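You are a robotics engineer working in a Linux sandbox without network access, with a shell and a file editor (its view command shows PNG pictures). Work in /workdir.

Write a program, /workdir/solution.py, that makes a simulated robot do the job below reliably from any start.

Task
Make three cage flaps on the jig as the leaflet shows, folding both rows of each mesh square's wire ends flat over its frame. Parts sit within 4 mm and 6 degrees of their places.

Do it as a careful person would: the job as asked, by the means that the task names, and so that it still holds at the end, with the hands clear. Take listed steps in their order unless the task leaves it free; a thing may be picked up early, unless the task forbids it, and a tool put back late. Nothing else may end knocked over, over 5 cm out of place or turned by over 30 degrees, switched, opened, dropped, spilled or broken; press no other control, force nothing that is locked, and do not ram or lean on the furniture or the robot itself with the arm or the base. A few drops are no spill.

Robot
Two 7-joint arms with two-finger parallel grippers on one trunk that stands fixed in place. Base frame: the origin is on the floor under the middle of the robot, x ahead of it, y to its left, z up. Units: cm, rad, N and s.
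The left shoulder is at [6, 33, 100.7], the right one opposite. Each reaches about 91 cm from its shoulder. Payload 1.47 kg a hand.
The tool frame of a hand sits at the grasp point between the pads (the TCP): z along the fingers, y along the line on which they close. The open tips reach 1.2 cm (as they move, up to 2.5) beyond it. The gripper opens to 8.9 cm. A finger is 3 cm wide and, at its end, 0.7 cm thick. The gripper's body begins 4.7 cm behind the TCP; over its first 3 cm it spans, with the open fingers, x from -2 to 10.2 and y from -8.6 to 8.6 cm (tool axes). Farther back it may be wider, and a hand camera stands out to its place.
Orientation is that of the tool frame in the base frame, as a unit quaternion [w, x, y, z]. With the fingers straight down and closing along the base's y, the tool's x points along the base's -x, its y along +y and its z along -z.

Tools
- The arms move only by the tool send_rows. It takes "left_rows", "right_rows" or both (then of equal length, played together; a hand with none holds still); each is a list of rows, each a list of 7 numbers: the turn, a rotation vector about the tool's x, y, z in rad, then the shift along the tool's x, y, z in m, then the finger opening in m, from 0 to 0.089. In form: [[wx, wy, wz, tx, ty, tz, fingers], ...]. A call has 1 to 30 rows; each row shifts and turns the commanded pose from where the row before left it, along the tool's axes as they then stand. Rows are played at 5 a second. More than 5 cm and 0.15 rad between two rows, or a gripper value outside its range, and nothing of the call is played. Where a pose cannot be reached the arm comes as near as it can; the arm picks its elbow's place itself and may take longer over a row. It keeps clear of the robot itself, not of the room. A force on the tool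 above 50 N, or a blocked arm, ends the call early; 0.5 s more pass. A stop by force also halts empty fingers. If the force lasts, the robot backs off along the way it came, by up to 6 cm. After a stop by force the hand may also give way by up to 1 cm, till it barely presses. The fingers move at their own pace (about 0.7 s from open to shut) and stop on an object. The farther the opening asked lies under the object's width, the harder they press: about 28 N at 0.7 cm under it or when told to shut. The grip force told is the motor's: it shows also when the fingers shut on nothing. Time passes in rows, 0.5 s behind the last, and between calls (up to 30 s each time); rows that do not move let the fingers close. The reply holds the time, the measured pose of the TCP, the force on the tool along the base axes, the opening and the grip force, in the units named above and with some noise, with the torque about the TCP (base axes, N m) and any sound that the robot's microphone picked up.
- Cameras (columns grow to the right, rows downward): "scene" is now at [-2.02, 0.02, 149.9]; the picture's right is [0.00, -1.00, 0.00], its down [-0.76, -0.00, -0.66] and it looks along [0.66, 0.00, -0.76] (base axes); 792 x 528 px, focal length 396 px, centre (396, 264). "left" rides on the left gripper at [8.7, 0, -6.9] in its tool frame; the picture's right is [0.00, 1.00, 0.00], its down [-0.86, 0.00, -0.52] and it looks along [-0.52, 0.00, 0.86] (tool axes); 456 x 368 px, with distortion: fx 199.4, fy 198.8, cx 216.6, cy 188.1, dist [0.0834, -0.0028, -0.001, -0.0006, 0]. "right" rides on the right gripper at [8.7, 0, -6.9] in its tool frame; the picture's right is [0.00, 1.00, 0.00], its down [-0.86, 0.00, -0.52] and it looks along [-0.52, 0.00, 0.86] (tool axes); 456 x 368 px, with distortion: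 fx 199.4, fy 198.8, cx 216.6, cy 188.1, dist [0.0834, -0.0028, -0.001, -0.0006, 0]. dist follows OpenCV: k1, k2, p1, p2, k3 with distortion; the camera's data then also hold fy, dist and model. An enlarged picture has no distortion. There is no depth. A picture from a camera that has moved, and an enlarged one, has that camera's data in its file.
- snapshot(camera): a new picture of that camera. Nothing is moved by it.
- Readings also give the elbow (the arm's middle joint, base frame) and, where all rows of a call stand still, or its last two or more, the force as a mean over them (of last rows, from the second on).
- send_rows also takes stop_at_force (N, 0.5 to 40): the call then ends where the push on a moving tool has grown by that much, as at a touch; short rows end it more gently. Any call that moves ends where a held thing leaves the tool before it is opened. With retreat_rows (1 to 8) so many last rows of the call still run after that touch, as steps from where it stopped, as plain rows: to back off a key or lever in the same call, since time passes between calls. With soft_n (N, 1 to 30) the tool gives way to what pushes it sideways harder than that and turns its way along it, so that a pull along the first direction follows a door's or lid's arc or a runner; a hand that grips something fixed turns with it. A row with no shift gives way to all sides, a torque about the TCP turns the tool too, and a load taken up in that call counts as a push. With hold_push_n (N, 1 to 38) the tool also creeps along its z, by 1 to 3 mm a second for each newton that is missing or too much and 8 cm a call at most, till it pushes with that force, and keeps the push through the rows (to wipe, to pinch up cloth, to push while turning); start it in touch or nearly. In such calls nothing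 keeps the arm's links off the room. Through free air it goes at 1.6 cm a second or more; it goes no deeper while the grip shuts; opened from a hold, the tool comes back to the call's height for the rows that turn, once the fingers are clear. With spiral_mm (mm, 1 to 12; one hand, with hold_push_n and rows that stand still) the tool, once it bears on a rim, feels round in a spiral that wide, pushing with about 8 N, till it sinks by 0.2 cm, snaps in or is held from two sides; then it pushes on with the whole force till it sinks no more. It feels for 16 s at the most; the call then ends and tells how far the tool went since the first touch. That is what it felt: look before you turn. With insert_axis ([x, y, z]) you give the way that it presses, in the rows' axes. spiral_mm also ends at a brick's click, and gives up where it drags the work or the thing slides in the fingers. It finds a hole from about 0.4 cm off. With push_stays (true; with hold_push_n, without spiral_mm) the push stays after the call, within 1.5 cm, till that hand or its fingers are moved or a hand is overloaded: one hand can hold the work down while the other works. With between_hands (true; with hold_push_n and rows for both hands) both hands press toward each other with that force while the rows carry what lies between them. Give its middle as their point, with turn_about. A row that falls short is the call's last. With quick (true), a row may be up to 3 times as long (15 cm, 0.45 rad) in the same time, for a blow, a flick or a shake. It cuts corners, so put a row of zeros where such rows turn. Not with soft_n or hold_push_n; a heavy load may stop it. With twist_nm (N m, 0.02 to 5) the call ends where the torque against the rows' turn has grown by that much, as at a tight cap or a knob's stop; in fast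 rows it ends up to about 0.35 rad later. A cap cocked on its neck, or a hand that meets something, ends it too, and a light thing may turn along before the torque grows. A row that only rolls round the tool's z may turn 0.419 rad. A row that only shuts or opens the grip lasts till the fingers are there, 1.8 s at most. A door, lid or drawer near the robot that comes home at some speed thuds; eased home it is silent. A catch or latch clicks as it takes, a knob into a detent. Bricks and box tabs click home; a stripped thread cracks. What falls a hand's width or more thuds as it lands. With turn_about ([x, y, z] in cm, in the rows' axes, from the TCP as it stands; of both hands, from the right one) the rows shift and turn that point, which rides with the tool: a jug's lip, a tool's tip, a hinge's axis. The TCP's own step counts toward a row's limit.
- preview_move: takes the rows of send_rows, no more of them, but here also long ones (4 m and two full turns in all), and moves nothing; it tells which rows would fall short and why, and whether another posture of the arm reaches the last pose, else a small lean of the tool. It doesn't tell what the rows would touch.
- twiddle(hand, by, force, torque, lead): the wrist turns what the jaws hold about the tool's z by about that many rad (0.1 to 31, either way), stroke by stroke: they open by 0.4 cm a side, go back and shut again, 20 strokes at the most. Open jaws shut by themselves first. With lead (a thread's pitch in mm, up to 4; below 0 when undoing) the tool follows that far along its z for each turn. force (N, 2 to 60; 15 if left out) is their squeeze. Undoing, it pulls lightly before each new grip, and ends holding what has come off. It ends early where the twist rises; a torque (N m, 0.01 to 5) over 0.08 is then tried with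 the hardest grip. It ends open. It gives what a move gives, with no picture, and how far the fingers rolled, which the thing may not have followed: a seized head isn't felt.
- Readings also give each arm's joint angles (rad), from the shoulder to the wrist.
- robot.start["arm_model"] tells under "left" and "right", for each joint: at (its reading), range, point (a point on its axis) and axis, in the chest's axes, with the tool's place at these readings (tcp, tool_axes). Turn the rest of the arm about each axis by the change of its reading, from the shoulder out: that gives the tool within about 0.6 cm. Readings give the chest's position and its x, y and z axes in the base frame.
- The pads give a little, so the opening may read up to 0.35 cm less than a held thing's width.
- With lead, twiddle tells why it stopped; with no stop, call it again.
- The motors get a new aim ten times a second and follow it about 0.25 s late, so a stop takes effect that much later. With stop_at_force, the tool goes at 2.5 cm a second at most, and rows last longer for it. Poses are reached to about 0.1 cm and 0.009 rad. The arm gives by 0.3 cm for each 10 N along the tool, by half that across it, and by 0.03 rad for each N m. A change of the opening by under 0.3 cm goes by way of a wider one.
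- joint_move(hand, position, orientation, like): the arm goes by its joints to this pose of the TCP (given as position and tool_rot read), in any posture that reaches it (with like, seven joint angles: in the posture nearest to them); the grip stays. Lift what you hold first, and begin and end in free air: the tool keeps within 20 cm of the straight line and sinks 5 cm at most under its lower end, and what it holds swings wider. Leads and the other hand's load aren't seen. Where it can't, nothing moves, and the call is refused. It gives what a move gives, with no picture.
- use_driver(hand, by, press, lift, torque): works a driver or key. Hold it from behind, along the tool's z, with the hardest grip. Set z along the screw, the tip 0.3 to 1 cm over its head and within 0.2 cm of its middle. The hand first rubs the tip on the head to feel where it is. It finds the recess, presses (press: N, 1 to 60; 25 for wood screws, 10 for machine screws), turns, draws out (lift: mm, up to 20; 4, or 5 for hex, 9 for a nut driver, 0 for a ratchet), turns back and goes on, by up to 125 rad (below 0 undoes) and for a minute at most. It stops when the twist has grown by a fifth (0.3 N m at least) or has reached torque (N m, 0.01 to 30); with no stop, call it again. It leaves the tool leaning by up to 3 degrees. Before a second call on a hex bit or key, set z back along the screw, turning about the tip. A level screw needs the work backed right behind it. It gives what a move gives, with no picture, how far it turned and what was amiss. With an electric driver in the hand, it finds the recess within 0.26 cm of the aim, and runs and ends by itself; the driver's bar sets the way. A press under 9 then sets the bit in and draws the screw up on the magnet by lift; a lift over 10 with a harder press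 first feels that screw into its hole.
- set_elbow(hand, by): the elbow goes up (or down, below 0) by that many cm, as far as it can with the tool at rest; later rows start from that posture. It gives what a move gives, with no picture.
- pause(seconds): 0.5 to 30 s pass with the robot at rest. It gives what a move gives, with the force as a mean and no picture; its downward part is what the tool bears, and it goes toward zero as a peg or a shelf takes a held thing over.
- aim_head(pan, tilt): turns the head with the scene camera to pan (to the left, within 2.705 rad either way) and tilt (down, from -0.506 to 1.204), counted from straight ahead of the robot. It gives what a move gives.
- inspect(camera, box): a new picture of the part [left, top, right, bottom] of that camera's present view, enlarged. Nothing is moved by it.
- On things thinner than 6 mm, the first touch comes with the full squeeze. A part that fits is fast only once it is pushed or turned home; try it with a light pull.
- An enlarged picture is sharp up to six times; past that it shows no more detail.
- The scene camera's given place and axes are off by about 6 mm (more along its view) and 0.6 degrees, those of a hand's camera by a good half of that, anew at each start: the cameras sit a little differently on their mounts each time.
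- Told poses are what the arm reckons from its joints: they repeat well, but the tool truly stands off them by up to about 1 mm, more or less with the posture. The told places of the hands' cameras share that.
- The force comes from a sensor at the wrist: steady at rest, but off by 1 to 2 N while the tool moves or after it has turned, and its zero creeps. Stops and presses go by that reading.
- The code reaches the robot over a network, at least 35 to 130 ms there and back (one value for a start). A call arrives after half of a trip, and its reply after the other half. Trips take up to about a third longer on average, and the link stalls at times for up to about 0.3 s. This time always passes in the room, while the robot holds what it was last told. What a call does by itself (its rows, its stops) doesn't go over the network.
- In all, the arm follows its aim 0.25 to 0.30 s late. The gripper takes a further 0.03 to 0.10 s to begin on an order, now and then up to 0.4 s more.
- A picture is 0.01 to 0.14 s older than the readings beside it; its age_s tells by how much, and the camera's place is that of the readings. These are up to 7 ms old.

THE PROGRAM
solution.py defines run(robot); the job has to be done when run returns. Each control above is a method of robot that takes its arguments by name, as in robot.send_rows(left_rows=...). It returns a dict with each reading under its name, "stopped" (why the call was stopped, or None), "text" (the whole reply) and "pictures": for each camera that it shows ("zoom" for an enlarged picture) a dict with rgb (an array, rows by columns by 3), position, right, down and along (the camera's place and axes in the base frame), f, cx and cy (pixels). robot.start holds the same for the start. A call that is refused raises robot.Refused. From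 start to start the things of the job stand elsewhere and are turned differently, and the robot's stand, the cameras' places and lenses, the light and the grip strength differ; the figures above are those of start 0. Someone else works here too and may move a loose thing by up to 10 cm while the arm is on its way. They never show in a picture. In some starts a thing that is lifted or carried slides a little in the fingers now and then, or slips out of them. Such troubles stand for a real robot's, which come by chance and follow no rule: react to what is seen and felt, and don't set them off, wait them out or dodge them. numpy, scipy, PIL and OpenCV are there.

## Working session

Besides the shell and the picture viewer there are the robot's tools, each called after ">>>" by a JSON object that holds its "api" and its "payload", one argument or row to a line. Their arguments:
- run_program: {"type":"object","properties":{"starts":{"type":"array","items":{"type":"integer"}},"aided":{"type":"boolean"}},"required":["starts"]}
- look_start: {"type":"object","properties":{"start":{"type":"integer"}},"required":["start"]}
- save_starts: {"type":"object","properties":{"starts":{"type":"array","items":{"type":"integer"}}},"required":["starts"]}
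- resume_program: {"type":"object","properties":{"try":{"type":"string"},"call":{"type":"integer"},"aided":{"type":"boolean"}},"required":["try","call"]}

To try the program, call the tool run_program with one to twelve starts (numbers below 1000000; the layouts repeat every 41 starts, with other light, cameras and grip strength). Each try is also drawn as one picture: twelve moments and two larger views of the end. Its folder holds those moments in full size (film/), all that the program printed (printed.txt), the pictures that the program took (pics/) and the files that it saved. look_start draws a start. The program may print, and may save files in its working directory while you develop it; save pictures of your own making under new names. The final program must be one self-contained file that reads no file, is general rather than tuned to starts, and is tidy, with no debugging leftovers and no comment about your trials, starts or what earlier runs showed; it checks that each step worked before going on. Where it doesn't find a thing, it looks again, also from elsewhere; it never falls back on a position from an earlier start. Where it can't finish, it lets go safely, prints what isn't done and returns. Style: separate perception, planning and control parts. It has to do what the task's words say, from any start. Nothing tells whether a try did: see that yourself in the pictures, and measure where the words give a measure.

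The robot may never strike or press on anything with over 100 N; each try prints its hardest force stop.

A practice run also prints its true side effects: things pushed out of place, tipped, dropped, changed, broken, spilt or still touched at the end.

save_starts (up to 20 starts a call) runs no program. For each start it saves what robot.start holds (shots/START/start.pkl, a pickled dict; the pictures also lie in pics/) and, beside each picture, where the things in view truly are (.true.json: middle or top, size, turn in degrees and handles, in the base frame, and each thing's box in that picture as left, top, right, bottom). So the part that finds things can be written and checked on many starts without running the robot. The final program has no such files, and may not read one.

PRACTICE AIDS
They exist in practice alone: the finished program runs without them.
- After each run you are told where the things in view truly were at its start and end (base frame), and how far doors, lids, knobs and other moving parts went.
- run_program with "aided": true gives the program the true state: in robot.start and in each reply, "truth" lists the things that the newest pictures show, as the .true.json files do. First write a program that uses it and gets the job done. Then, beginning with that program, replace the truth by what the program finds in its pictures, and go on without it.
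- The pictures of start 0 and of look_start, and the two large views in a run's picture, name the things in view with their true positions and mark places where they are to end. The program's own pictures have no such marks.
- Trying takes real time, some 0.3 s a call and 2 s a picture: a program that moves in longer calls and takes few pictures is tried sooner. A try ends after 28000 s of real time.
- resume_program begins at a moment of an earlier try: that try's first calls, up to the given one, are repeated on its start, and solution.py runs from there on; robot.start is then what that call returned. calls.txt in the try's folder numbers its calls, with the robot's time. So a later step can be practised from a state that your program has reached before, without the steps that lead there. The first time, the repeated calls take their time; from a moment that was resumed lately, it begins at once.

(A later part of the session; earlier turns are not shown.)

```bash
cd /workdir && sed -n 1,520p solution.py
```

```text
"""Makes three cage flaps on the jig: meshes over the pegs, frames on the meshes, then both
rows of wire ends of every mesh folded flat over its frame.

The file has five parts: drawings, perception, planning, control and the job itself.
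Lengths are in cm and angles in degrees. A pose is a 4 x 4 matrix.
"""
import functools
import itertools
from dataclasses import dataclass, field

import cv2
import numpy as np
from numpy.linalg import inv, norm
from scipy import fft, ndimage
from scipy.spatial import cKDTree
from scipy.spatial.transform import Rotation


# ======================================================================================
# Geometry helpers
# ======================================================================================

def pose(x=0.0, y=0.0, z=0.0, yaw=0.0, pitch=0.0, roll=0.0):
    return join([x, y, z], Rotation.from_euler("ZYX", [yaw, pitch, roll], degrees=True).as_matrix())


def join(position, axes):
    result = np.eye(4)
    result[:3, :3], result[:3, 3] = axes, position
    return result


def apply(place, points):
    return np.asarray(points, float) @ place[:3, :3].T + place[:3, 3]


def shifted(place, step):
    return join(place[:3, 3] + step, place[:3, :3])


def raised(place, height):
    return shifted(place, [0, 0, height])


def yaw_of(place):
    return np.degrees(np.arctan2(place[1, 0], place[0, 0]))


def tilt_of(place):
    return np.degrees(np.arccos(min(1.0, abs(place[2, 2]))))


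def turn_between(start, end):
    """The rotation vector (rad, base axes) that takes one pose's axes to the other's."""
    return Rotation.from_matrix(end[:3, :3] @ start[:3, :3].T).as_rotvec()


def apart(one, other):
    """The distance and the angle between two poses."""
    return norm(one[:3, 3] - other[:3, 3]), np.degrees(norm(turn_between(one, other)))


def unit(vectors):
    return vectors / np.maximum(norm(vectors, axis=-1, keepdims=True), 1e-12)


def wrap(angle):
    return (angle + 180) % 360 - 180


def spread(lines, step):
    """Points about `step` apart along polylines, and the direction of the line at each."""
    points, directions = [], []
    for line in lines:
        line = np.asarray(line, float)
        for a, b in zip(line, line[1:]):
            count = max(1, round(norm(b - a) / step))
            points += [a + (b - a) * (i + 0.5) / count for i in range(count)]
            directions += [b - a] * count
    return np.array(points), unit(np.array(directions))


def corners(*spans):
    return np.array(list(itertools.product(*spans)), float)


# ======================================================================================
# Drawings: the shapes of the parts, the work board and the hand
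# ======================================================================================
# A station is one block of the jig. Its origin is on the block's top between the two big
# pegs, x points to the back rail, y to the left. Both parts are drawn as they lie on it.

SIDES = (1, -1)
MESH_PITCH = 1.26
MESH_LINES = (np.arange(6) - 2.5) * MESH_PITCH
MESH_WIRE, FRAME_WIRE = 0.06, 0.11          # radii
ROW_Y, ROW_KNEE, PRONG = 3.6, 0.5, 0.8      # a row's place, where it bends, its length above that
LEG_Y = 3.33
FRAME_SEAT = 0.3                            # height of the frame's wire over the block

MESH_GRID = ([[(x, y, 0.13) for x in (-4, *MESH_LINES, 4)] for y in MESH_LINES]
             + [[(x, y, 0.06) for y in MESH_LINES] for x in MESH_LINES])
HALF_U = [(-5.74, 0), (-5.66, 0.9), (-5.46, 2.05), (-5.1, 2.75), (-4.6, 3.15), (-4.0, LEG_Y), (3.85, LEG_Y)]
SHORT_TAIL, LONG_TAIL = [(3.85, -LEG_Y), (7.6, -6.2)], [(5.6, 4.73), (20.05, 6.76)]
FRAME_MIDDLE = (7.16, 0.28, 0)
FRAME_LINE = [(x, y, 0) for x, y in SHORT_TAIL[1:] + [(x, -y) for x, y in HALF_U[:0:-1]] + HALF_U + LONG_TAIL]


def row_lines(side, angle, start=0.0):
    """The six wire ends of one row, folded inward by `angle`."""
    way = np.array([0, -side * np.sin(np.radians(angle)), np.cos(np.radians(angle))])
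    return [[(x, side * ROW_Y, ROW_KNEE) + way * k for k in (start, PRONG)] for x in MESH_LINES]


def post(x, radius, shoulder, top_radius, top):
    """The corners of a round peg with a pointed top."""
    turns = np.linspace(0, 2 * np.pi, 16, endpoint=False)
    return np.array([(x + r * np.cos(t), r * np.sin(t), z) for t in turns
                     for r, z in ((radius, 0), (radius, shoulder), (top_radius, top))])


BLOCK = corners((-7.02, 4.24), (-3.85, 3.85), (-1.8, 0))
BLOCK_TOP = BLOCK[1::2]
POSTS = ([post(x, 0.447, 0.51, 0.18, 0.82) for x in (-2.52, 2.52)]
         + [post(x, 0.254, 0.55, 0.15, 0.8) for x in (-6.31, -5.15)])

# The bench's origin is on the work board under the middle station, with that station's axes.
STATIONS = [pose(0, y, 3.0) for y in (0, 12.5, -12.5)]
PLATE = corners((-7.98, 15.02), (-19.05, 20.45), (0, 1.2))
BACK_RAIL = corners((12.3, 13.6), (-10.2, 19.6), (1.2, 3.2))
TABLE_LEVEL, RACK_LEVEL = -1.2, 2.0
RACK_SLOTS = [pose(7, y, RACK_LEVEL + FRAME_WIRE - FRAME_SEAT) for y in (37, -26, -37.7)]
TABLE = corners((-15, 45), (-56.5, 80), (TABLE_LEVEL,))
FIXTURES = ([corners((-13.5, 40.5), (-44, 44), (0,)), PLATE, BACK_RAIL]
            + [corners(x, y, (1.2,)) for x in ((-9.3, -6), (13, 16.3)) for y in ((18.4, 21.8), (-20.4, -17))]
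            + [corners((x - 0.45, x + 0.45), y, (RACK_LEVEL,))
               for x in (4.0, 9.4, 17.75) for y in ((32.2, 44.1), (-43.4, -20.1))]
            + [apply(station, solid) for station in STATIONS for solid in (BLOCK, *POSTS)])
LEAFLET = [corners((21 + 0.73 * z, 41), (-17, 25.6), (z + 1,)) for z in range(27)]


def tip_reach(opening):
    """How far the finger tips reach beyond the TCP; the fingers swing on links."""
    return np.sqrt(5.5 ** 2 - (opening / 2 - 0.9) ** 2) - 3.004


def finger_solids(opening):
    """Convex solids, in the tool frame, that generously cover what a hand camera sees of its hand."""
    tip, pad = tip_reach(opening), opening / 2
    finger = [corners((-1.6, 1.6), (pad - 0.08, pad + 0.8), (tip + 0.05, tip - 4.5)),
              corners((-1.2, 1.2), (pad, pad + 1.3), (tip - 1.0, tip - 4.5)),
              np.r_[corners((-1.4, 1.4), (pad, pad + 1.7), (tip - 4.1, tip - 5.5)),
                    corners((-1.2, 1.2), (1.0, 5.6), (-5.0,))]]
    palm = corners((-2, 3.2), (-8.6, 8.6), (-4.6, -5.5))
    return [solid * [1, side, 1] for solid in finger for side in SIDES] + [palm]


# ======================================================================================
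# Perception: drawings are matched against colour cues in calibrated pictures
# ======================================================================================

# Each cue is high on one material; beside it stands the least contrast that counts.
CUES = {
    "mesh": (lambda r, g, b: np.log(g) - 2 * np.log(r), 0.22),
    "steel": (lambda r, g, b: (b - np.median(b / g) * g)
              / cv2.GaussianBlur(np.maximum(r, g), (0, 0), 6), 0.05),
    "plate": (lambda r, g, b: np.log(r / g), 0.12),
    "block": (lambda r, g, b: np.log(g / r), 0.12),
    "top": (lambda r, g, b: 2 * np.log(g) - np.log(r), 0.2),
    "brass": (lambda r, g, b: np.log(g / b), 0.2),
    "finger": (lambda r, g, b: -(r + g) / np.percentile(r + g, 80), 0.1),
}


class View:
    """One picture without distortion, with its camera and the parts that fingers hide."""

    def __init__(self, picture, mount_error=(0, 0, 0), screens=()):
        self.rgb = np.asarray(picture["rgb"], np.float32) + 8
        self.axes = np.array([picture["right"], picture["down"], picture["along"]], float)
        self.origin = np.asarray(picture["position"], float) + np.dot(mount_error, self.axes)
        self.focal = picture["f"]
        self.centre = np.array([picture["cx"], picture["cy"]]) - 0.5
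        self.cues = {}
        self.clear = np.pad(np.ones(np.subtract(self.rgb.shape[:2], 8), np.uint8), 4)
        for solid in screens:
            cv2.fillConvexPoly(self.clear, cv2.convexHull(self.pixels(solid).astype(np.int32)), 0)

    def depth(self, points):
        return (points - self.origin) @ self.axes[2]

    def pixels(self, points):
        seen = (points - self.origin) @ self.axes.T
        return seen[..., :2] / np.maximum(seen[..., 2:], 0.5) * self.focal + self.centre

    def rays(self, pixels):
        return np.c_[(pixels - self.centre) / self.focal, np.ones(len(pixels))] @ self.axes

    def cue(self, name):
        if name not in self.cues:
            image = CUES[name][0](*np.moveaxis(self.rgb, 2, 0)).astype(np.float32)
            self.cues[name] = cv2.GaussianBlur(image, (0, 0), 0.8)
        return self.cues[name]

    def shows(self, points):
        return sample(self.clear, self.pixels(points), cv2.BORDER_CONSTANT) > 0


def sample(image, pixels, border=cv2.BORDER_REPLICATE):
    grid = np.clip(pixels, -9, 9999).astype(np.float32).reshape(len(pixels), -1, 2)
    return cv2.remap(image, grid, None, cv2.INTER_LINEAR, borderMode=border).reshape(pixels.shape[:-1])


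@dataclass
class Marks:
    """Points on the wires (radius above 0) or on the outline of a thing."""
    cue: str
    points: np.ndarray
    directions: np.ndarray
    radius: float = 0.0


@dataclass
class Match:
    """A fitted pose, with how many of the marks were in view and how many were found."""
    place: np.ndarray
    seen: int
    found: int

    @property
    def share(self):
        return self.found / max(self.seen, 1)

    @property
    def merit(self):
        return 2 * self.found - self.seen


def outlines(view, place, solids, cue, step):
    """Marks on the outlines that convex solids have in this view."""
    rings = []
    for solid in solids:
        points = apply(place, solid)
        if view.depth(points).min() > 2:
            order = cv2.convexHull(view.pixels(points).astype(np.float32), returnPoints=False)[:, 0]
            rings.append(solid[[*order, order[0]]])
    return [Marks(cue, *spread(rings, step))] if rings else []


def contrast(view, marks, place, reach):
    """Scans across every mark. Gives the scanned pixels, their offsets in cm, the lines'
    directions in the picture, and at each pixel a smooth and a strict measure of contrast."""
    points = apply(place, marks.points)
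    pixels = view.pixels(points)
    along = unit(view.pixels(points + 0.01 * marks.directions @ place[:3, :3].T) - pixels)
    shown = view.shows(points)
    scale = view.focal / max(np.median(view.depth(points[shown] if shown.any() else points)), 5)
    flank = round(2 * (marks.radius * scale + (2.5 if marks.radius else 1.5)))
    count = int(2 * reach * scale) + 2 + flank
    steps = np.arange(-count, count + 1) / 2
    scan = pixels[:, None] + steps[:, None] * (along[:, ::-1] * [1, -1])[:, None]
    levels = ndimage.gaussian_filter1d(sample(view.cue(marks.cue), scan), 0.1 + marks.radius * scale)
    before, middle, after = levels[:, :-2 * flank], levels[:, flank:-flank], levels[:, 2 * flank:]
    smooth = middle - (before + after) / 2 if marks.radius else before - after
    strict = middle - np.maximum(before, after) if marks.radius else smooth
    least = CUES[marks.cue][1] * min(1, marks.radius * scale / 2 or 1)      # a far wire shows faintly
    return scan[:, flank:-flank], steps[flank:-flank] / scale, along, smooth / least, strict / least


def trace(view, marks, place, reach):
    """Looks for each mark within `reach`. Gives the marks found, the normal of the plane
    through the camera on which each must lie, and the number of marks in view."""
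    scan, offsets, along, smooth, strict = contrast(view, marks, place, reach)
    peaks = (smooth[:, 1:-1] >= smooth[:, :-2]) & (smooth[:, 1:-1] > smooth[:, 2:]) & (strict[:, 1:-1] > 1)
    worth = peaks * np.minimum(strict[:, 1:-1], 3) * np.exp(-(offsets[1:-1] / offsets[-1]) ** 2)
    shown = view.shows(apply(place, marks.points))
    hits = np.flatnonzero(shown & peaks.any(1))
    best = worth[hits].argmax(1) + 1
    low, top, high = (smooth[hits, best + k] for k in (-1, 0, 1))
    fraction = 0.5 * (high - low) / (2 * top - low - high)
    pixels = scan[hits, best] + fraction[:, None] * (scan[hits, best + 1] - scan[hits, best])
    normals = unit(np.cross(view.rays(pixels), view.rays(pixels + along[hits])))
    return marks.points[hits], normals, int(shown.sum())


FREE, NEAR = (3, 3, 3, 20, 20, 20), (0.15, 0.15, 0.15, 1.5, 1.5, 1.5)


def fit(view, drawing, guess, reach, slack=FREE, finest=0.08):
    """Pulls a drawing from a guessed pose onto the picture. `slack` tells how far the guess
    may be off, along and about the base axes; `drawing(view, pose)` gives lists of marks."""
    place = guess
    trust = 1 / np.maximum(np.r_[slack[:3], np.radians(slack[3:])], 1e-5) ** 2
    for span in (reach, *np.geomspace(reach, finest, 4), finest):
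        traces = [trace(view, marks, place, span) for marks in drawing(view, place)]
        seen = sum(t[2] for t in traces)
        if sum(len(t[0]) for t in traces) < 6:
            return Match(guess, seen, 0)
        points, normals = (np.concatenate([t[k] for t in traces]) for k in (0, 1))
        for _ in range(3):
            moved = apply(place, points)
            misses = (normals * (moved - view.origin)).sum(1)
            weights = 1 / (0.04 + span / 4) ** 2 / (1 + (misses / (0.6 * span)) ** 2) ** 2
            slopes = np.c_[normals, np.cross(moved - place[:3, 3], normals)]
            drift = np.r_[place[:3, 3] - guess[:3, 3], turn_between(guess, place)]
            step = -np.linalg.solve(slopes.T * weights @ slopes + np.diag(trust),
                                    slopes.T @ (weights * misses) + trust * drift)
            place = join(place[:3, 3] + step[:3], Rotation.from_rotvec(step[3:]).as_matrix() @ place[:3, :3])
    return Match(place, seen, len(points))


def top_view(view, cue, plane, size, cell):
    """The cue as seen square on to a plane, and which cells of it the picture shows."""
    x, y = (np.mgrid[:size, :size] - size // 2) * cell
    points = apply(plane, np.dstack([x, y, 0 * x]))
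    blur = 0.4 * cell * view.focal / norm(plane[:3, 3] - view.origin)
    return sample(cv2.GaussianBlur(view.cue(cue), (0, 0), blur), view.pixels(points)), view.shows(points)


def ridges(image, level):
    """Thin bright lines as complex numbers: the strength, at twice the line's direction."""
    image = cv2.GaussianBlur(image, (0, 0), 1.0)
    xx, yy, xy = (cv2.Sobel(image, -1, *order) / 4 for order in ((0, 2), (2, 0), (1, 1)))
    line = (xx - yy) + 2j * xy
    strength = np.clip(np.minimum(abs(line), -(xx + yy)), 0, None)
    return line / (abs(line) + 1e-9) * np.tanh(strength / (0.5 * level))


def search(images, planes, cell, points, weights, yaws, radius, count):
    """Slides a template of weighted points over top views, at every yaw. Complex weights
    stand for lines and turn with it. Gives the poses of the `count` best separate peaks."""
    size = images[0].shape[0]
    spectra = fft.fft2(np.array(images, np.complex64))
    inside = norm(np.mgrid[:size, :size] - size // 2, axis=0) * cell <= radius
    best, which = np.full((size, size), -np.inf), np.zeros((2, size, size))
    for yaw in yaws:
        template = np.zeros((size, size), np.complex64)
        cells = np.rint(apply(pose(yaw=yaw), points)[:, :2] / cell).astype(int)
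        spin = np.exp(2j * np.radians(yaw)) if np.iscomplexobj(weights) else 1
        np.add.at(template, tuple(cells.T), weights * spin)
        scores = fft.ifft2(spectra * fft.fft2(template).conj()).real
        better = inside & (scores.max(0) > best)
        best[better] = scores[:, better].max(0)
        which[0, better], which[1, better] = scores[:, better].argmax(0), yaw
    peaks = np.argwhere(inside & (best == ndimage.maximum_filter(best, 25)))
    peaks = peaks[np.argsort(-best[tuple(peaks.T)])[:count]]
    return [planes[int(which[0, i, j])] @ pose((i - size // 2) * cell, (j - size // 2) * cell, 0, which[1, i, j])
            for i, j in peaks]


def search_wires(view, marks, planes, yaws, radius, count):
    cell = 0.125
    near = norm(marks.points, axis=1) < 8
    points, directions = marks.points[near], marks.directions[near]
    size = fft.next_fast_len(int(2 * (radius + norm(points, axis=1).max()) / cell))
    tops = [top_view(view, marks.cue, plane @ pose(z=points[:, 2].mean()), size, cell) for plane in planes]
    images = [ridges(image, CUES[marks.cue][1]) * shown for image, shown in tops]
    return search(images, planes, cell, points, (directions[:, 0] + 1j * directions[:, 1]) ** 2,
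                  yaws, radius, count)


GRID_MARKS = Marks("mesh", *spread(MESH_GRID, 0.55), MESH_WIRE)
FRAME_MARKS = Marks("steel", *spread([FRAME_LINE], 0.3), FRAME_WIRE)


def row_marks(side, angle):
    return Marks("mesh", *spread(row_lines(side, angle, 0.2), 0.2), MESH_WIRE)


def row_angles(view, place):
    """How far the left and the right row of a mesh are folded (None where a row does not show)."""
    usual = np.median(contrast(view, GRID_MARKS, place, 0)[3][:, 2])
    angles, result = np.arange(-30, 108, 3), []
    for side in SIDES:
        scores = []
        for angle in angles:
            marks = Marks("mesh", *spread(row_lines(side, angle, 0.45), 0.1), MESH_WIRE)
            *_, smooth, strict = contrast(view, marks, place, 0)
            lenient = (1.4 * smooth - 0.4 * strict)[view.shows(apply(place, marks.points)), 2]
            scores.append(np.tanh(lenient / usual / 1.5).sum() / max(len(lenient), 8))
        scores = ndimage.gaussian_filter1d(scores, 1)
        result.append(int(angles[scores.argmax()]) if scores.max() > 0.13 else None)
    return result


def mesh_drawing(angles=(0, 0)):
    marks = [GRID_MARKS] + [row_marks(side, angle) for side, angle in zip(SIDES, angles)]
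    return lambda view, place: marks


def grid_drawing(view, place):
    return [GRID_MARKS]


def frame_drawing(view, place):
    return [FRAME_MARKS]


def station_drawing(view, place):
    return outlines(view, place, [BLOCK_TOP], "top", 0.3) + outlines(view, place, POSTS, "brass", 0.2)


def jig_drawing(view, place):
    return (outlines(view, place, [apply(station, BLOCK) for station in STATIONS], "block", 0.8)
            + outlines(view, place, [PLATE], "plate", 0.8))


def finger_drawing(opening):
    tip, pad = tip_reach(opening), opening / 2
    edges = np.array([[(-0.9, pad, tip), (0.9, pad, tip)],
                      [(1.4, pad + 0.27, tip), (1.4, pad + 0.57, tip)],
                      [(1.5, pad + 0.7, tip - 0.3), (1.5, pad + 0.7, tip - 1.5)],
                      [(-1.5, pad, tip - 2.2), (-1.5, pad, tip - 0.6)]])
    pieces = [np.linspace(*(edge * [1, side, 1])[::side], 9) for side in SIDES for edge in edges]
    marks = [Marks("finger", *spread(pieces, 1))]
    return lambda view, place: marks


def fit_mesh(view, guess, slack=FREE, least=45):
    """Fits a mesh. Its grid also fits a pitch aside or a quarter turned, so these are tried too."""
    drawing = mesh_drawing()
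    best = fit(view, drawing, guess, 0.5, slack)
    moves = [pose(yaw=90)] + [pose(*step) for step in MESH_PITCH * np.r_[np.eye(2), -np.eye(2)]]
    while best.share > 0.35:
        rival = max((fit(view, drawing, best.place @ move, 0.2, slack) for move in moves),
                    key=lambda match: match.merit)
        if rival.merit <= best.merit + 4:
            break
        best = rival
    return best if best.found >= least and best.share >= 0.6 else None


def fit_frame(view, guess, slack=FREE, least=40):
    match = max((fit(view, frame_drawing, guess, reach, slack) for reach in (0.6, 1.5)),
                key=lambda match: match.merit)
    return match if match.found >= least and match.share >= 0.75 else None


def fit_station(view, guess, doubt):
    """Fits one block of the jig; from places around the guess too, if that may be far off."""
    slack = (doubt, doubt, doubt, 0.3, 0.3, 1.5 * doubt)
    best = fit(view, station_drawing, guess, 0.6, slack)
    if best.share < 0.7 and doubt > 1:
        around = np.linspace(-3, 3, 6)
        best = max([best] + [fit(view, station_drawing, shifted(guess, step), 0.9, slack)
                             for step in corners(around, around, [0])], key=lambda match: match.found)
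    return best if best.found >= 50 and best.share >= 0.55 else None


def find_parts(view, kind, planes, radius, count, slack=FREE):
    """All parts of a kind that lie near one of the planes, within `radius` of its origin."""
    marks, turn, fit_part = {"mesh": (GRID_MARKS, 90, fit_mesh), "frame": (FRAME_MARKS, 360, fit_frame)}[kind]
    guesses = search_wires(view, marks, planes, np.arange(0, turn, 3), radius, count)
    return distinct([fit_part(view, guess, slack) for guess in guesses])


def distinct(matches):
    """The matches, best first, without failures and without second sightings of one thing."""
    kept = []
    for match in sorted(filter(None, matches), key=lambda match: -match.merit):
        if all(apart(match.place, other.place)[0] > 4 for other in kept):
            kept.append(match)
    return kept


def guess_bench(view):
    """The bench's rough pose from a wide picture: a red plate with three pale blocks on it."""
    def within(solid, margin):
        return ((points >= solid.min(0) - margin) & (points <= solid.max(0) + margin))[:, :2].all(1)

    points = corners(np.arange(-11, 19), np.arange(-22, 24), [0])
    blocks = np.any([within(apply(station, BLOCK), 0) for station in STATIONS], axis=0)
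    red, rim = within(PLATE, 0) & ~blocks & ~within(BACK_RAIL, 1), ~within(PLATE, 0)
    weights = 2 * red / red.sum() - blocks / blocks.sum() - rim / rim.sum()
    sight = view.axes[2]
    planes = [pose(*(view.origin + sight * (z - view.origin[2]) / sight[2]), np.degrees(np.arctan2(*sight[1::-1])))
              for z in range(56, 101, 4)]
    images = [top_view(view, "plate", plane, 320, 0.5)[0] for plane in planes]
    images = [np.clip(image - np.median(image), -0.4, 0.4) for image in images]
    guesses = search(images, planes, 0.5, points, weights, np.arange(-75, 76, 5), 55, 3)
    matches = [fit(view, jig_drawing, guess @ pose(z=-2), 3, (6, 6, 6, 0, 0, 8), 0.35) for guess in guesses]
    best = max(matches, key=lambda match: match.found)
    return best.place if best.found > 100 else None


def mount_error(view, tool, opening):
    """By how much a hand camera sits off its told place (its own axes), from its view of the fingers."""
    guesses = [shifted(tool, step @ view.axes) for step in corners((-0.5, 0, 0.5), (-0.5, 0, 0.5), (-1, 0, 1))]
    best = max((fit(view, finger_drawing(opening), guess, 0.7, (2, 2, 2, 0, 0, 0)) for guess in guesses),
               key=lambda match: match.found)
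    return view.axes @ (tool - best.place)[:3, 3] if best.found >= 56 else None


# ======================================================================================
# Planning: which hand takes which part where, and how it holds it
# ======================================================================================

SHOULDERS = {"left": np.array([6, 33, 100.7]), "right": np.array([6, -33, 100.7])}
UPPER_ARM, FOREARM = 29.8, 35.1
WRIST_BACK, WRIST_ASIDE = 24.7, 7.6         # where the wrist's centre is, from the TCP
LEAST_STRETCH, EASY_STRETCH, MOST_STRETCH = 16, 59, 63.8
SLIDE_LEVEL, CARRY_LEVEL = 0.2, 5.6         # of a held part, over the board
TRAVEL_LEVEL, HIGH_LEVEL = 11, 23           # of the TCP on long moves; higher for a twisted arm
TRAPPED = 20                                # the cost of lifting a part with another one over it


@dataclass(eq=False)
class Part:
    kind: str
    place: np.ndarray
    failed: list = field(default_factory=list)      # grasps that did not work on it
    setbacks: int = 0

    def wires(self):
        rows = [[(x, side * ROW_Y, ROW_KNEE + z) for x in (-3.3, 3.3)] for side in SIDES for z in (0, PRONG)]
        return apply(self.place, spread(MESH_GRID + rows if self.kind == "mesh" else [FRAME_LINE], 0.1)[0])


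@dataclass(eq=False)
class Station:
```

```bash
cd /workdir && sed -n 520,1000p solution.py
```

```text
class Station:
    place: np.ndarray
    parts: dict = field(default_factory=dict)       # what is seated on it, by kind
    folded: bool = False
    is_rack: bool = False                           # a mere place to put a frame away

    def __post_init__(self):
        self.hand = nearest_hand(self.place[:3, 3])     # the hand that checks and folds here


@dataclass(eq=False)
class Grasp:
    """Where the tool is, in the part's frame, as it shuts (`taken`) and afterwards (`held`)."""
    taken: np.ndarray
    held: np.ndarray
    width: float
    gape: float
    squeeze: float
    depth: float        # how far the finger tips reach past what they hold
    cost: float

    @property
    def is_pinch(self):
        return self.width < 1


@dataclass(eq=False)
class Transfer:
    part: Part
    station: Station
    hand: str
    grasp: Grasp
    way_out: np.ndarray     # the level step that frees the part before it is lifted
    seat: np.ndarray        # the part's pose on the station
    cost: float
    in_hand: np.ndarray = None      # the part's pose in the tool frame, once it is held
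    askew: bool = False             # the part is in its seat already, and only needs setting straight


def hand_pose(x, y, z, yaw=0.0, lean=0.0):
    """Fingers down and the camera toward `yaw`; `lean` swings the finger tips that way."""
    return pose(x, y, z, yaw, -lean, 180)


def grasps_at(spot, depth, width, play, leans, rolls, cost):
    """Grasps with the lowest edge of the finger tips `depth` under `spot`, shutting along its y."""
    spot = spot @ pose(z=-depth)
    for flip, lean, roll in itertools.product((0, 180), leans, rolls):
        tool = hand_pose(0, 0, 1.5 * abs(np.sin(np.radians(lean))), flip, lean) @ pose(z=-tip_reach(width))
        yield Grasp(spot @ pose(z=abs(roll) / 50, roll=roll) @ tool, spot @ tool, width, width + play,
                    max(0.0, width - 0.47), depth, cost + abs(lean) / 25 + abs(roll) / 8)


def mesh_grasps():
    """Across both rows, else pinching one row. Such a pinch may roll outward: the mesh tips up."""
    leans, top = (0, 10, 20, 30, -10, -20), ROW_KNEE + PRONG
    for x in (0, -MESH_PITCH, MESH_PITCH, -2 * MESH_PITCH, 2 * MESH_PITCH):
        yield from grasps_at(pose(x, 0, top), 1.15, 7.35, 0.95, leans, [0], x * x / 4)
        for side in SIDES:
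            yield from grasps_at(pose(x, side * ROW_Y, top), 0.9, 0.1, 1.2, leans,
                                 -side * np.array([0, 8, 16]), 1.5 + x * x / 4)


def along_wire(ends, distance):
    """The pose so far along a straight piece of the frame, with x along the wire."""
    x, y = np.subtract(ends[1], ends[0])
    return pose(*ends[0], 0, np.degrees(np.arctan2(y, x))) @ pose(distance)


def frame_grasps():
    """Across both legs, else pinching a tail or a leg. A pinch may roll about the round wire."""
    leans = (0, 10, 20, 30, 38, 45, -10)
    pinches = ([(along_wire(LONG_TAIL, distance), 5 + distance / 4) for distance in (1.7, 3.5)]
               + [(along_wire(SHORT_TAIL, 4.2), 8)]
               + [(pose(x, side * LEG_Y), 7 - side) for x in (-2, 0, 2) for side in SIDES])
    for depth, cost in ((0.45, 0), (0.28, 2.5)):
        for x in (-2.2, -1.4, -0.7, -0.25, 0.8, 2.0):
            yield from grasps_at(pose(x), depth, 6.88, 1.1, leans, [0], cost + abs(x) / 4)
        for (spot, extra), roll in itertools.product(pinches, (0, 8, -8, 16, -16)):
            yield from grasps_at(spot @ pose(roll=roll), depth, 0.22, 1.3, leans[:4], [0],
                                 cost + extra + abs(roll) / 16)


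GRASPS = {"mesh": list(mesh_grasps()), "frame": list(frame_grasps())}
SEATS = {"mesh": [pose(), pose(yaw=180)], "frame": [pose(z=FRAME_SEAT)]}


def nearest_hand(point):
    return min(SHOULDERS, key=lambda hand: norm(SHOULDERS[hand] - point))


def wrist(hand, tool):
    """The line from the shoulder to the wrist's centre, and the wrist's roll from straight."""
    x, y, z = (apply(tool, [0, 0, -WRIST_BACK]) - SHOULDERS[hand]) @ tool[:3, :3]
    return tool[:3, :3] @ ([x, y, z] - WRIST_ASIDE * unit([x, y, 0])), np.degrees(np.arctan2(y, x))


def upright_joints(hand, tool):
    """Joint angles (rad) that about give this pose, with the elbow on top and the wrist unwound."""
    line, roll = wrist(hand, tool)
    stretch, heading = norm(line), np.arctan2(line[1], line[0])
    lift, fold = (np.arccos(np.clip((UPPER_ARM ** 2 + b * b - c * c) / (2 * UPPER_ARM * b), -1, 1))
                  for b, c in ((stretch, FOREARM), (FOREARM, stretch)))
    shoulder, elbow = np.arccos(line[2] / stretch) - lift - 0.18, np.pi - fold + 0.4    # both links are cranked
    pitch = np.pi - np.arcsin(tool[:2, 2] @ unit(line[:2]))
    sense = -1 if hand == "left" else 1
    return np.r_[sense * heading, shoulder, 0, elbow, 0, pitch - shoulder - elbow, -sense * np.radians(roll)].tolist()


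def strain(hand, tool):
    """A cost for holding the tool there; infinite out of reach."""
    line, roll = wrist(hand, tool)
    if not LEAST_STRETCH < norm(line) < MOST_STRETCH or abs(roll) > 125:
        return np.inf
    return 0.25 * max(0, norm(line) - EASY_STRETCH) + (roll / 120) ** 2


def within_reach(hand, tool):
    """The pose, drawn toward the shoulder as far as needed."""
    while norm(wrist(hand, tool)[0]) > MOST_STRETCH:
        tool = shifted(tool, 0.2 * unit(SHOULDERS[hand] - apply(tool, [0, 0, -WRIST_BACK])))
    return tool


@functools.cache
def hand_points(opening):
    """Points on the lower surface of the hand, in the tool frame."""
    tip, pad = tip_reach(opening), opening / 2
    width = np.linspace(-1.5, 1.5, 13)
    half = np.r_[corners(width, pad + np.linspace(0, 0.7, 4), [tip]),
                 corners(width, [pad + 1.0, pad + 1.3], [tip - 0.6]),
                 corners((-1.5, 1.5), pad + np.linspace(0, 0.7, 3), tip - np.arange(0.3, 3, 0.4)),
                 corners(width[::3], [pad + 1.3, pad + 2.2], [tip - 4.0]),
                 corners((-2, 0, 2), np.linspace(0, 8.6, 12), [-4.7]),
                 corners(np.linspace(2, 11, 12), (0, 1.2, 2.4), [-4.9]),
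                 corners((-5.5, 5.5), (0, 3, 6), (-9, -15, -22))]
    return np.r_[half, half * [1, -1, 1]]


class Terrain:
    """A height map of the bench and of the parts' wires, to tell how much room the hand has."""
    CELL, CORNER, SHAPE = 0.1, np.array([-30, -70]), (750, 1500)

    def __init__(self, bench, meshes, frames, margin):
        self.bench, self.to_bench, self.meshes, self.frames = bench, inv(bench), meshes, frames
        heights = np.full(self.SHAPE, TABLE_LEVEL, np.float32)
        heights[:, :self.cells(TABLE)[1].min()] = 99            # a wall stands at the table's end
        for solid in FIXTURES + LEAFLET:
            area = tuple(slice(span.min(), span.max() + 1) for span in self.cells(solid))
            heights[area] = np.maximum(heights[area], solid[:, 2].max())
        points = apply(self.to_bench, np.r_[meshes, frames])
        np.maximum.at(heights, self.cells(points), points[:, 2] + FRAME_WIRE + margin)
        self.tight, self.roomy = (cv2.dilate(heights, cv2.getStructuringElement(cv2.MORPH_ELLIPSE, (n, n)))
                                  for n in (5, 11))

    def cells(self, points):
        index = np.rint((points[:, :2] - self.CORNER) / self.CELL).astype(int)
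        return tuple(np.clip(index, 0, np.subtract(self.SHAPE, 1)).T)

    def gaps(self, points, roomy=False):
        """How far each of the points is over what lies under or close beside it."""
        points = apply(self.to_bench, points)
        return points[:, 2] - (self.roomy if roomy else self.tight)[self.cells(points)]

    def clashes(self, points):
        return (self.gaps(points) < -0.3).sum()

    def room(self, tool, *openings, roomy=False):
        return min(self.gaps(apply(tool, hand_points(opening)), roomy).min() for opening in openings)


def ways_out(part, terrain):
    """Level steps that take a part out from under the frames over it, with their costs, best first."""
    points = part.wires()[::2] + [0, 0, SLIDE_LEVEL]
    overhead = terrain.frames[:, 2] > points[:, 2].max() + FRAME_WIRE
    roof = cKDTree(terrain.frames[overhead, :2])

    def rated(step):
        gap = roof.query((points + step)[:, :2], distance_upper_bound=1)[0].min()
        return norm(step) / 4 + TRAPPED * max(0, 1 - gap) ** 2, tuple(step)

    ways = [rated(np.zeros(3))]
    if ways[0][0] > 0:
        floor = Terrain(terrain.bench, terrain.meshes, terrain.frames[~overhead], 0.45)
        close = floor.clashes(points)       # it may lie so close to something that it seems to touch it
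        for yaw in range(0, 360, 10):
            steps = itertools.takewhile(lambda step: floor.clashes(points + step) <= close,
                                        apply(pose(yaw=yaw), corners(np.arange(0.5, 12, 0.25), [0], [0])))
            ways.append(min(map(rated, steps), default=ways[0]))
    return [(cost, np.array(step)) for cost, step in sorted(set(ways))]


def can_slide(part, grasp, step, terrain):
    """Whether the grasp keeps the part level, and the fingers have room all along the step."""
    return not step.any() or (np.allclose(grasp.taken, grasp.held) and all(
        terrain.room(shifted(part.place @ grasp.taken, point), grasp.width) > -0.25
        for point in spread([[0 * step, 1.1 * step]], 0.3)[0]))


def plan_transfers(part, stations, terrain, hands=tuple(SHOULDERS)):
    """The best transfer of a part to each of the stations that it can be brought to."""
    best, ways = {}, ways_out(part, terrain)
    for grasp in GRASPS[part.kind]:
        tool = part.place @ grasp.taken
        lack = max(0.0, -terrain.room(tool, grasp.gape, grasp.width))
        if lack > 0.25:
            continue
        effort, step = next(way for way in ways if can_slide(part, grasp, way[1], terrain))
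        cramped = terrain.room(tool, grasp.gape, grasp.width, roomy=True) < -0.25
        doubt = sum(abs(grasp.width - other.width) < 1 and apart(grasp.taken, other.taken)[0] < 5
                    for other in part.failed) + part.failed.count(grasp)
        taking = {hand: grasp.cost + effort + 1.2 * cramped + 3 * doubt + 1.3 * lack / grasp.depth ** 3
                  + max(strain(hand, shifted(tool, move)) for move in (0, step, [0, 0, 2])) for hand in hands}
        for hand, station, seat in itertools.product(hands, stations, SEATS[part.kind]):
            cost = (taking[hand] + min(apart(part.place, station.place)[0], 10) / 8
                    + strain(hand, raised(station.place @ seat @ grasp.held, 3)))
            if cost < (best[station].cost if station in best else np.inf):
                best[station] = Transfer(part, station, hand, grasp, step, seat, cost)
    return best


def choose_transfer(options, stations):
    """Pairs parts with stations at the least total cost and gives the transfer to make first:
    a part that lies on a station, else the one for the middle station; a trapped part waits."""
    slots = list(stations) + [None] * len(options)
    pairings = [[plans[station] for plans, station in zip(options, order) if station in plans]
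                for order in itertools.permutations(slots, len(options))]
    chosen = min(pairings, key=lambda pairing: sum(transfer.cost - 100 for transfer in pairing))
    return min(chosen, default=None,
               key=lambda t: (not lies_on(t.part, stations), t.cost > TRAPPED / 2, stations.index(t.station)))


def lies_on(part, stations):
    return any((abs(apply(inv(station.place), part.wires())[:, :2]) < 5).all(1).any() for station in stations)


def viewpoint(hand, target, terrain):
    """A free pose from which the hand's camera looks down on a point from about 27 cm."""
    way = unit((target - SHOULDERS[hand]) * [1, 1, 0])
    for back, lean in itertools.product(range(0, 30, 2), (25, 10, -5, -20)):
        tool = hand_pose(*(target - back * way), np.degrees(np.arctan2(way[1], way[0])), lean)
        tool = within_reach(hand, tool @ pose(2.7, 0, -17.6))
        if norm(wrist(hand, tool)[0]) > LEAST_STRETCH + 8 and terrain.room(tool, 8.9, roomy=True) > 3:
            return tool
    return None


# ======================================================================================
# Control: cameras and arms
# ======================================================================================

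WIDE_OPEN = 8.9


class Mishap(Exception):
    """A step went otherwise than planned; the job can go on after a new look."""


class Camera:
    """Takes enlarged pictures around given points."""

    def __init__(self, robot, name):
        self.robot, self.name = robot, name
        self.data = robot.snapshot(camera=name)["pictures"][name]
        self.place = join(self.data["position"], np.transpose([self.data[k] for k in ("right", "down", "along")]))
        self.size = np.array(self.data["rgb"].shape[1::-1])

    def picture(self, points=None, place=None):
        low, high = np.zeros(2), self.size
        if points is not None:
            seen = apply(inv(self.place if place is None else place), points)
            pixels = seen[:, :2] / np.maximum(seen[:, 2:], 1) * self.data["f"] + [self.data["cx"], self.data["cy"]]
            half = self.size * np.clip((np.ptp(pixels, axis=0) / self.size).max(), 1 / 6, 1) / 2
            middle = np.clip((pixels.min(0) + pixels.max(0)) / 2, half, self.size - half)
            low, high = middle - half, middle + half
        return self.robot.inspect(camera=self.name, box=np.r_[low, high].round().tolist())["pictures"]["zoom"]


class Arm:
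    """One arm. `aim` is its commanded pose, `tool` its measured one."""

    def __init__(self, robot, hand):
        self.robot, self.hand = robot, hand
        self.read(robot.pause(seconds=0.5))
        self.aim, self.asked = self.tool, min(self.opening, WIDE_OPEN)
        self.camera = Camera(robot, hand)
        self.mount = inv(self.tool) @ self.camera.place
        self.mount_error = None
        self.trail = []         # the way by which a held part has come

    def read(self, reply):
        w, *xyz = reply[self.hand + "_tool_rot"]
        self.tool = join(reply[self.hand + "_position"], Rotation.from_quat([*xyz, w]).as_matrix())
        self.opening = reply[self.hand + "_opening"]
        self.joints = list(reply[self.hand + "_joint angles"])
        return reply["stopped"]

    def look(self, points):
        self.read(self.robot.pause(seconds=0.5))
        picture = self.camera.picture(points, self.tool @ self.mount)
        return View(picture, self.mount_error, [apply(self.tool, solid) for solid in finger_solids(self.opening)])

    def calibrate(self):
        """Finds how the camera sits on its mount; the fingers must be over something light."""
        self.grip(6.0)
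        self.read(self.robot.pause(seconds=0.5))
        picture = self.camera.picture(corners((-2.5, 3), (-5, 5), (-0.5, 3)), self.mount)
        self.mount_error = mount_error(View(picture), self.tool, self.opening)

    def by_joints(self, goal, joints):
        x, y, z, w = Rotation.from_matrix(goal[:3, :3]).as_quat().tolist()
        stopped = self.read(self.robot.joint_move(hand=self.hand, position=goal[:3, 3].tolist(),
                                                  orientation=[w, x, y, z], like=joints))
        self.aim = self.tool if stopped else goal
        return stopped

    def swing(self, goal):
        """Makes a long move with an empty hand. If something is in the way, it goes back."""
        start = self.tool, self.joints
        try:
            stopped = self.by_joints(goal, upright_joints(self.hand, goal))
        except self.robot.Refused:
            stopped = self.move(goal)
        if stopped:
            self.by_joints(*start)
            raise Mishap(stopped)

    def play(self, steps, **options):
        """Sends (pose, opening) steps as one call. Gives why it was stopped, or None."""
        rows, start = [], self.aim
        for goal, opening in steps:
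            change, start = inv(start) @ goal, goal
            rows.append(np.r_[Rotation.from_matrix(change[:3, :3]).as_rotvec(),
                              change[:3, 3] / 100, min(opening / 100, 0.089)].tolist())
        stopped = self.read(self.robot.send_rows(**{self.hand + "_rows": rows}, **options))
        self.aim, self.asked = self.tool if stopped else goal, opening
        return stopped

    def move(self, goal, pace=3.0, touch=None):
        """Goes straight, `pace` cm a row. With `touch` (N) it ends at a contact and says so."""
        for _ in range(4):
            start, way, turn = self.aim, (goal - self.aim)[:3, 3], turn_between(self.aim, goal)
            count = int(np.clip(np.ceil(max(norm(way) / pace, norm(turn) / 0.12)), 1, 29))
            shares = np.arange(1, count + 1) / count
            if norm(way) / count > 0.5:         # a short last row brings the arm closer to its goal
                shares = np.r_[shares * (1 - 0.25 / norm(way)), 1]
            steps = [(join(start[:3, 3] + k * way, Rotation.from_rotvec(k * turn).as_matrix() @ start[:3, :3]),
                      self.asked) for k in shares]
            stopped = self.play(steps, **({"stop_at_force": touch} if touch else {}))
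            if not stopped and apart(self.tool, goal)[0] > 2.5:
                raise Mishap("the arm falls short of its goal")
            if not stopped:
                return False
            if "held thing" not in stopped and touch:
                return True
            if "held thing" not in stopped or self.trail:
                break
        raise Mishap(stopped)

    def settle(self, goal, pace=2.0):
        """Goes to a pose in free air and makes sure that the tool is there."""
        self.move(goal, pace)
        for _ in range(2):
            distance, angle = apart(self.tool, goal)
            if distance < 0.13 and angle < 0.7:
                return
            self.aim = self.tool
            self.play([(raised(goal, 0.3), self.asked), (goal, self.asked)])
        if apart(self.tool, goal)[0] > 0.35:
            raise Mishap("the arm falls short of its goal")

    def grip(self, opening):
        for _ in range(2):
            if not self.play([(self.aim, opening)] * 2):
                return

    def release(self, width):
        """Opens just enough to let a part go, rises clear of it and opens wide."""
        self.trail = []
        self.grip(width + 0.7)
        self.move(within_reach(self.hand, raised(self.aim, 2.2)), 1.0)
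        self.grip(WIDE_OPEN)

    def is_twisted(self):
        return max(abs(self.joints[2]), abs(self.joints[4])) > 0.8

    def feels_something(self):
        return self.opening > self.asked + 0.05

    def holds(self, width):
        return -min(0.35, 0.6 * width) < self.opening - width < 0.35


def bend_rows(arm, station, angle, bite):
    """Pinches both rows of wire ends, `bite` under the tips of the steeper one. That bends them half way."""
    tool = station @ hand_pose(0, 0, row_lines(1, angle)[0][1][2] - bite + tip_reach(7.35))
    arm.asked = 8.1
    arm.move(raised(tool, 1.0))
    arm.settle(tool, 1.0)
    arm.play([(arm.aim, opening) for opening in (7.0, 6.6, 6.2, 5.85, 5.5)])
    arm.move(raised(tool, 1.3))


def press_row(arm, mesh, side, angle, depth):
    """Presses a half bent row flat with the shut finger tips. The arm is springy: aiming `depth`
    under the block's top gives the push, and aiming inward keeps the tips from sliding off."""
    def tool(y, height):
        return mesh @ hand_pose(0, side * y, height + tip_reach(0))

    _, y, height = row_lines(1, angle)[0][1] + [0, -0.05, MESH_WIRE]
    arm.move(tool(y, 1.9))
    if arm.asked:
        arm.grip(0)
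    arm.settle(tool(y, height + 0.2))
    stroke = [(y, height + 0.2), (y - 0.1, height - 0.3), (2.45, height - 0.75), (2.45, -depth)]
    way = [*spread([stroke], 0.2)[0], *stroke[-1:] * 5, (2.7, 0), (2.85, 0.5), (2.85, 1.1), (2.85, 1.9)]
    stopped = arm.play([(tool(*point), 0) for point in way])
    if stopped:
        raise Mishap(stopped)


# ======================================================================================
# The job
# ======================================================================================

MOST_MISHAPS = 25
FLAT = 87                                   # a row folded this far lies flat on the frame
LAID, NEARLY_LAID = 0.35, 0.8               # how far a part may be off its place
EXTENT = {"mesh": corners((-4.5, 4.5), (-4.5, 4.5), (0, 1)), "frame": corners((-6.5, 8), (-6, 6), (0,))}
HOVER = {"mesh": 1.15, "frame": 1.45}       # heights over the seat that clear pegs and wire ends
PLAY = {"mesh": 0.1, "frame": 0.05}         # how well a part must be lined up with its seat
ROW_ENDS = corners(MESH_LINES[::5], (-ROW_Y, ROW_Y), [0])
AREAS = [(4, 38), (4, -36), (3, 0)]         # the middles of the bench's left, right and centre


class GiveUp(Exception):
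    """The job cannot be finished."""


class Job:
    def __init__(self, robot):
        self.robot = robot
        self.arms = {hand: Arm(robot, hand) for hand in SHOULDERS}
        self.bench, self.stations, self.loose = None, [], []
        self.mishaps = 0

    # ---- getting about ---------------------------------------------------------------

    def parts(self):
        return self.loose + [part for station in self.stations for part in station.parts.values()]

    def terrain(self, without=None, margin=0.45):
        wires = {kind: np.empty((0, 3)) for kind in SEATS}
        for part in self.parts():
            if part is not without:
                wires[part.kind] = np.r_[wires[part.kind], part.wires()]
        return Terrain(self.bench, wires["mesh"], wires["frame"], margin)

    def aside(self):
        """A small step that changes with every mishap, so that no failed look is merely repeated."""
        return pose(-(self.mishaps % 2), (0, 0.8, -0.8)[self.mishaps % 3])

    def at_least(self, place, level):
        return raised(place, max(0.0, self.bench[2, 3] + level - place[2, 3]))

    def rise(self, arm):
        """Lifts a hand to a level at which it can swing, and gives that level.
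        A twisted arm dips as it unwinds, so it goes higher."""
        if self.bench is not None and arm.aim[2, 3] < self.bench[2, 3] + TRAVEL_LEVEL - 1:
            arm.move(within_reach(arm.hand, self.at_least(arm.aim, TRAVEL_LEVEL)))
        if self.bench is None or not arm.is_twisted():
            return TRAVEL_LEVEL
        arm.move(within_reach(arm.hand, self.at_least(hand_pose(*arm.aim[:3, 3], yaw_of(arm.aim)), HIGH_LEVEL)))
        return HIGH_LEVEL

    def park(self, *arms):
        """Takes hands out of each other's way and out of the head camera's sight of the bench."""
        for arm in arms:
            rest = hand_pose(*(SHOULDERS[arm.hand] + [26, 0, 17]))
            if apart(arm.aim, rest)[0] > 1:
                self.rise(arm)
```

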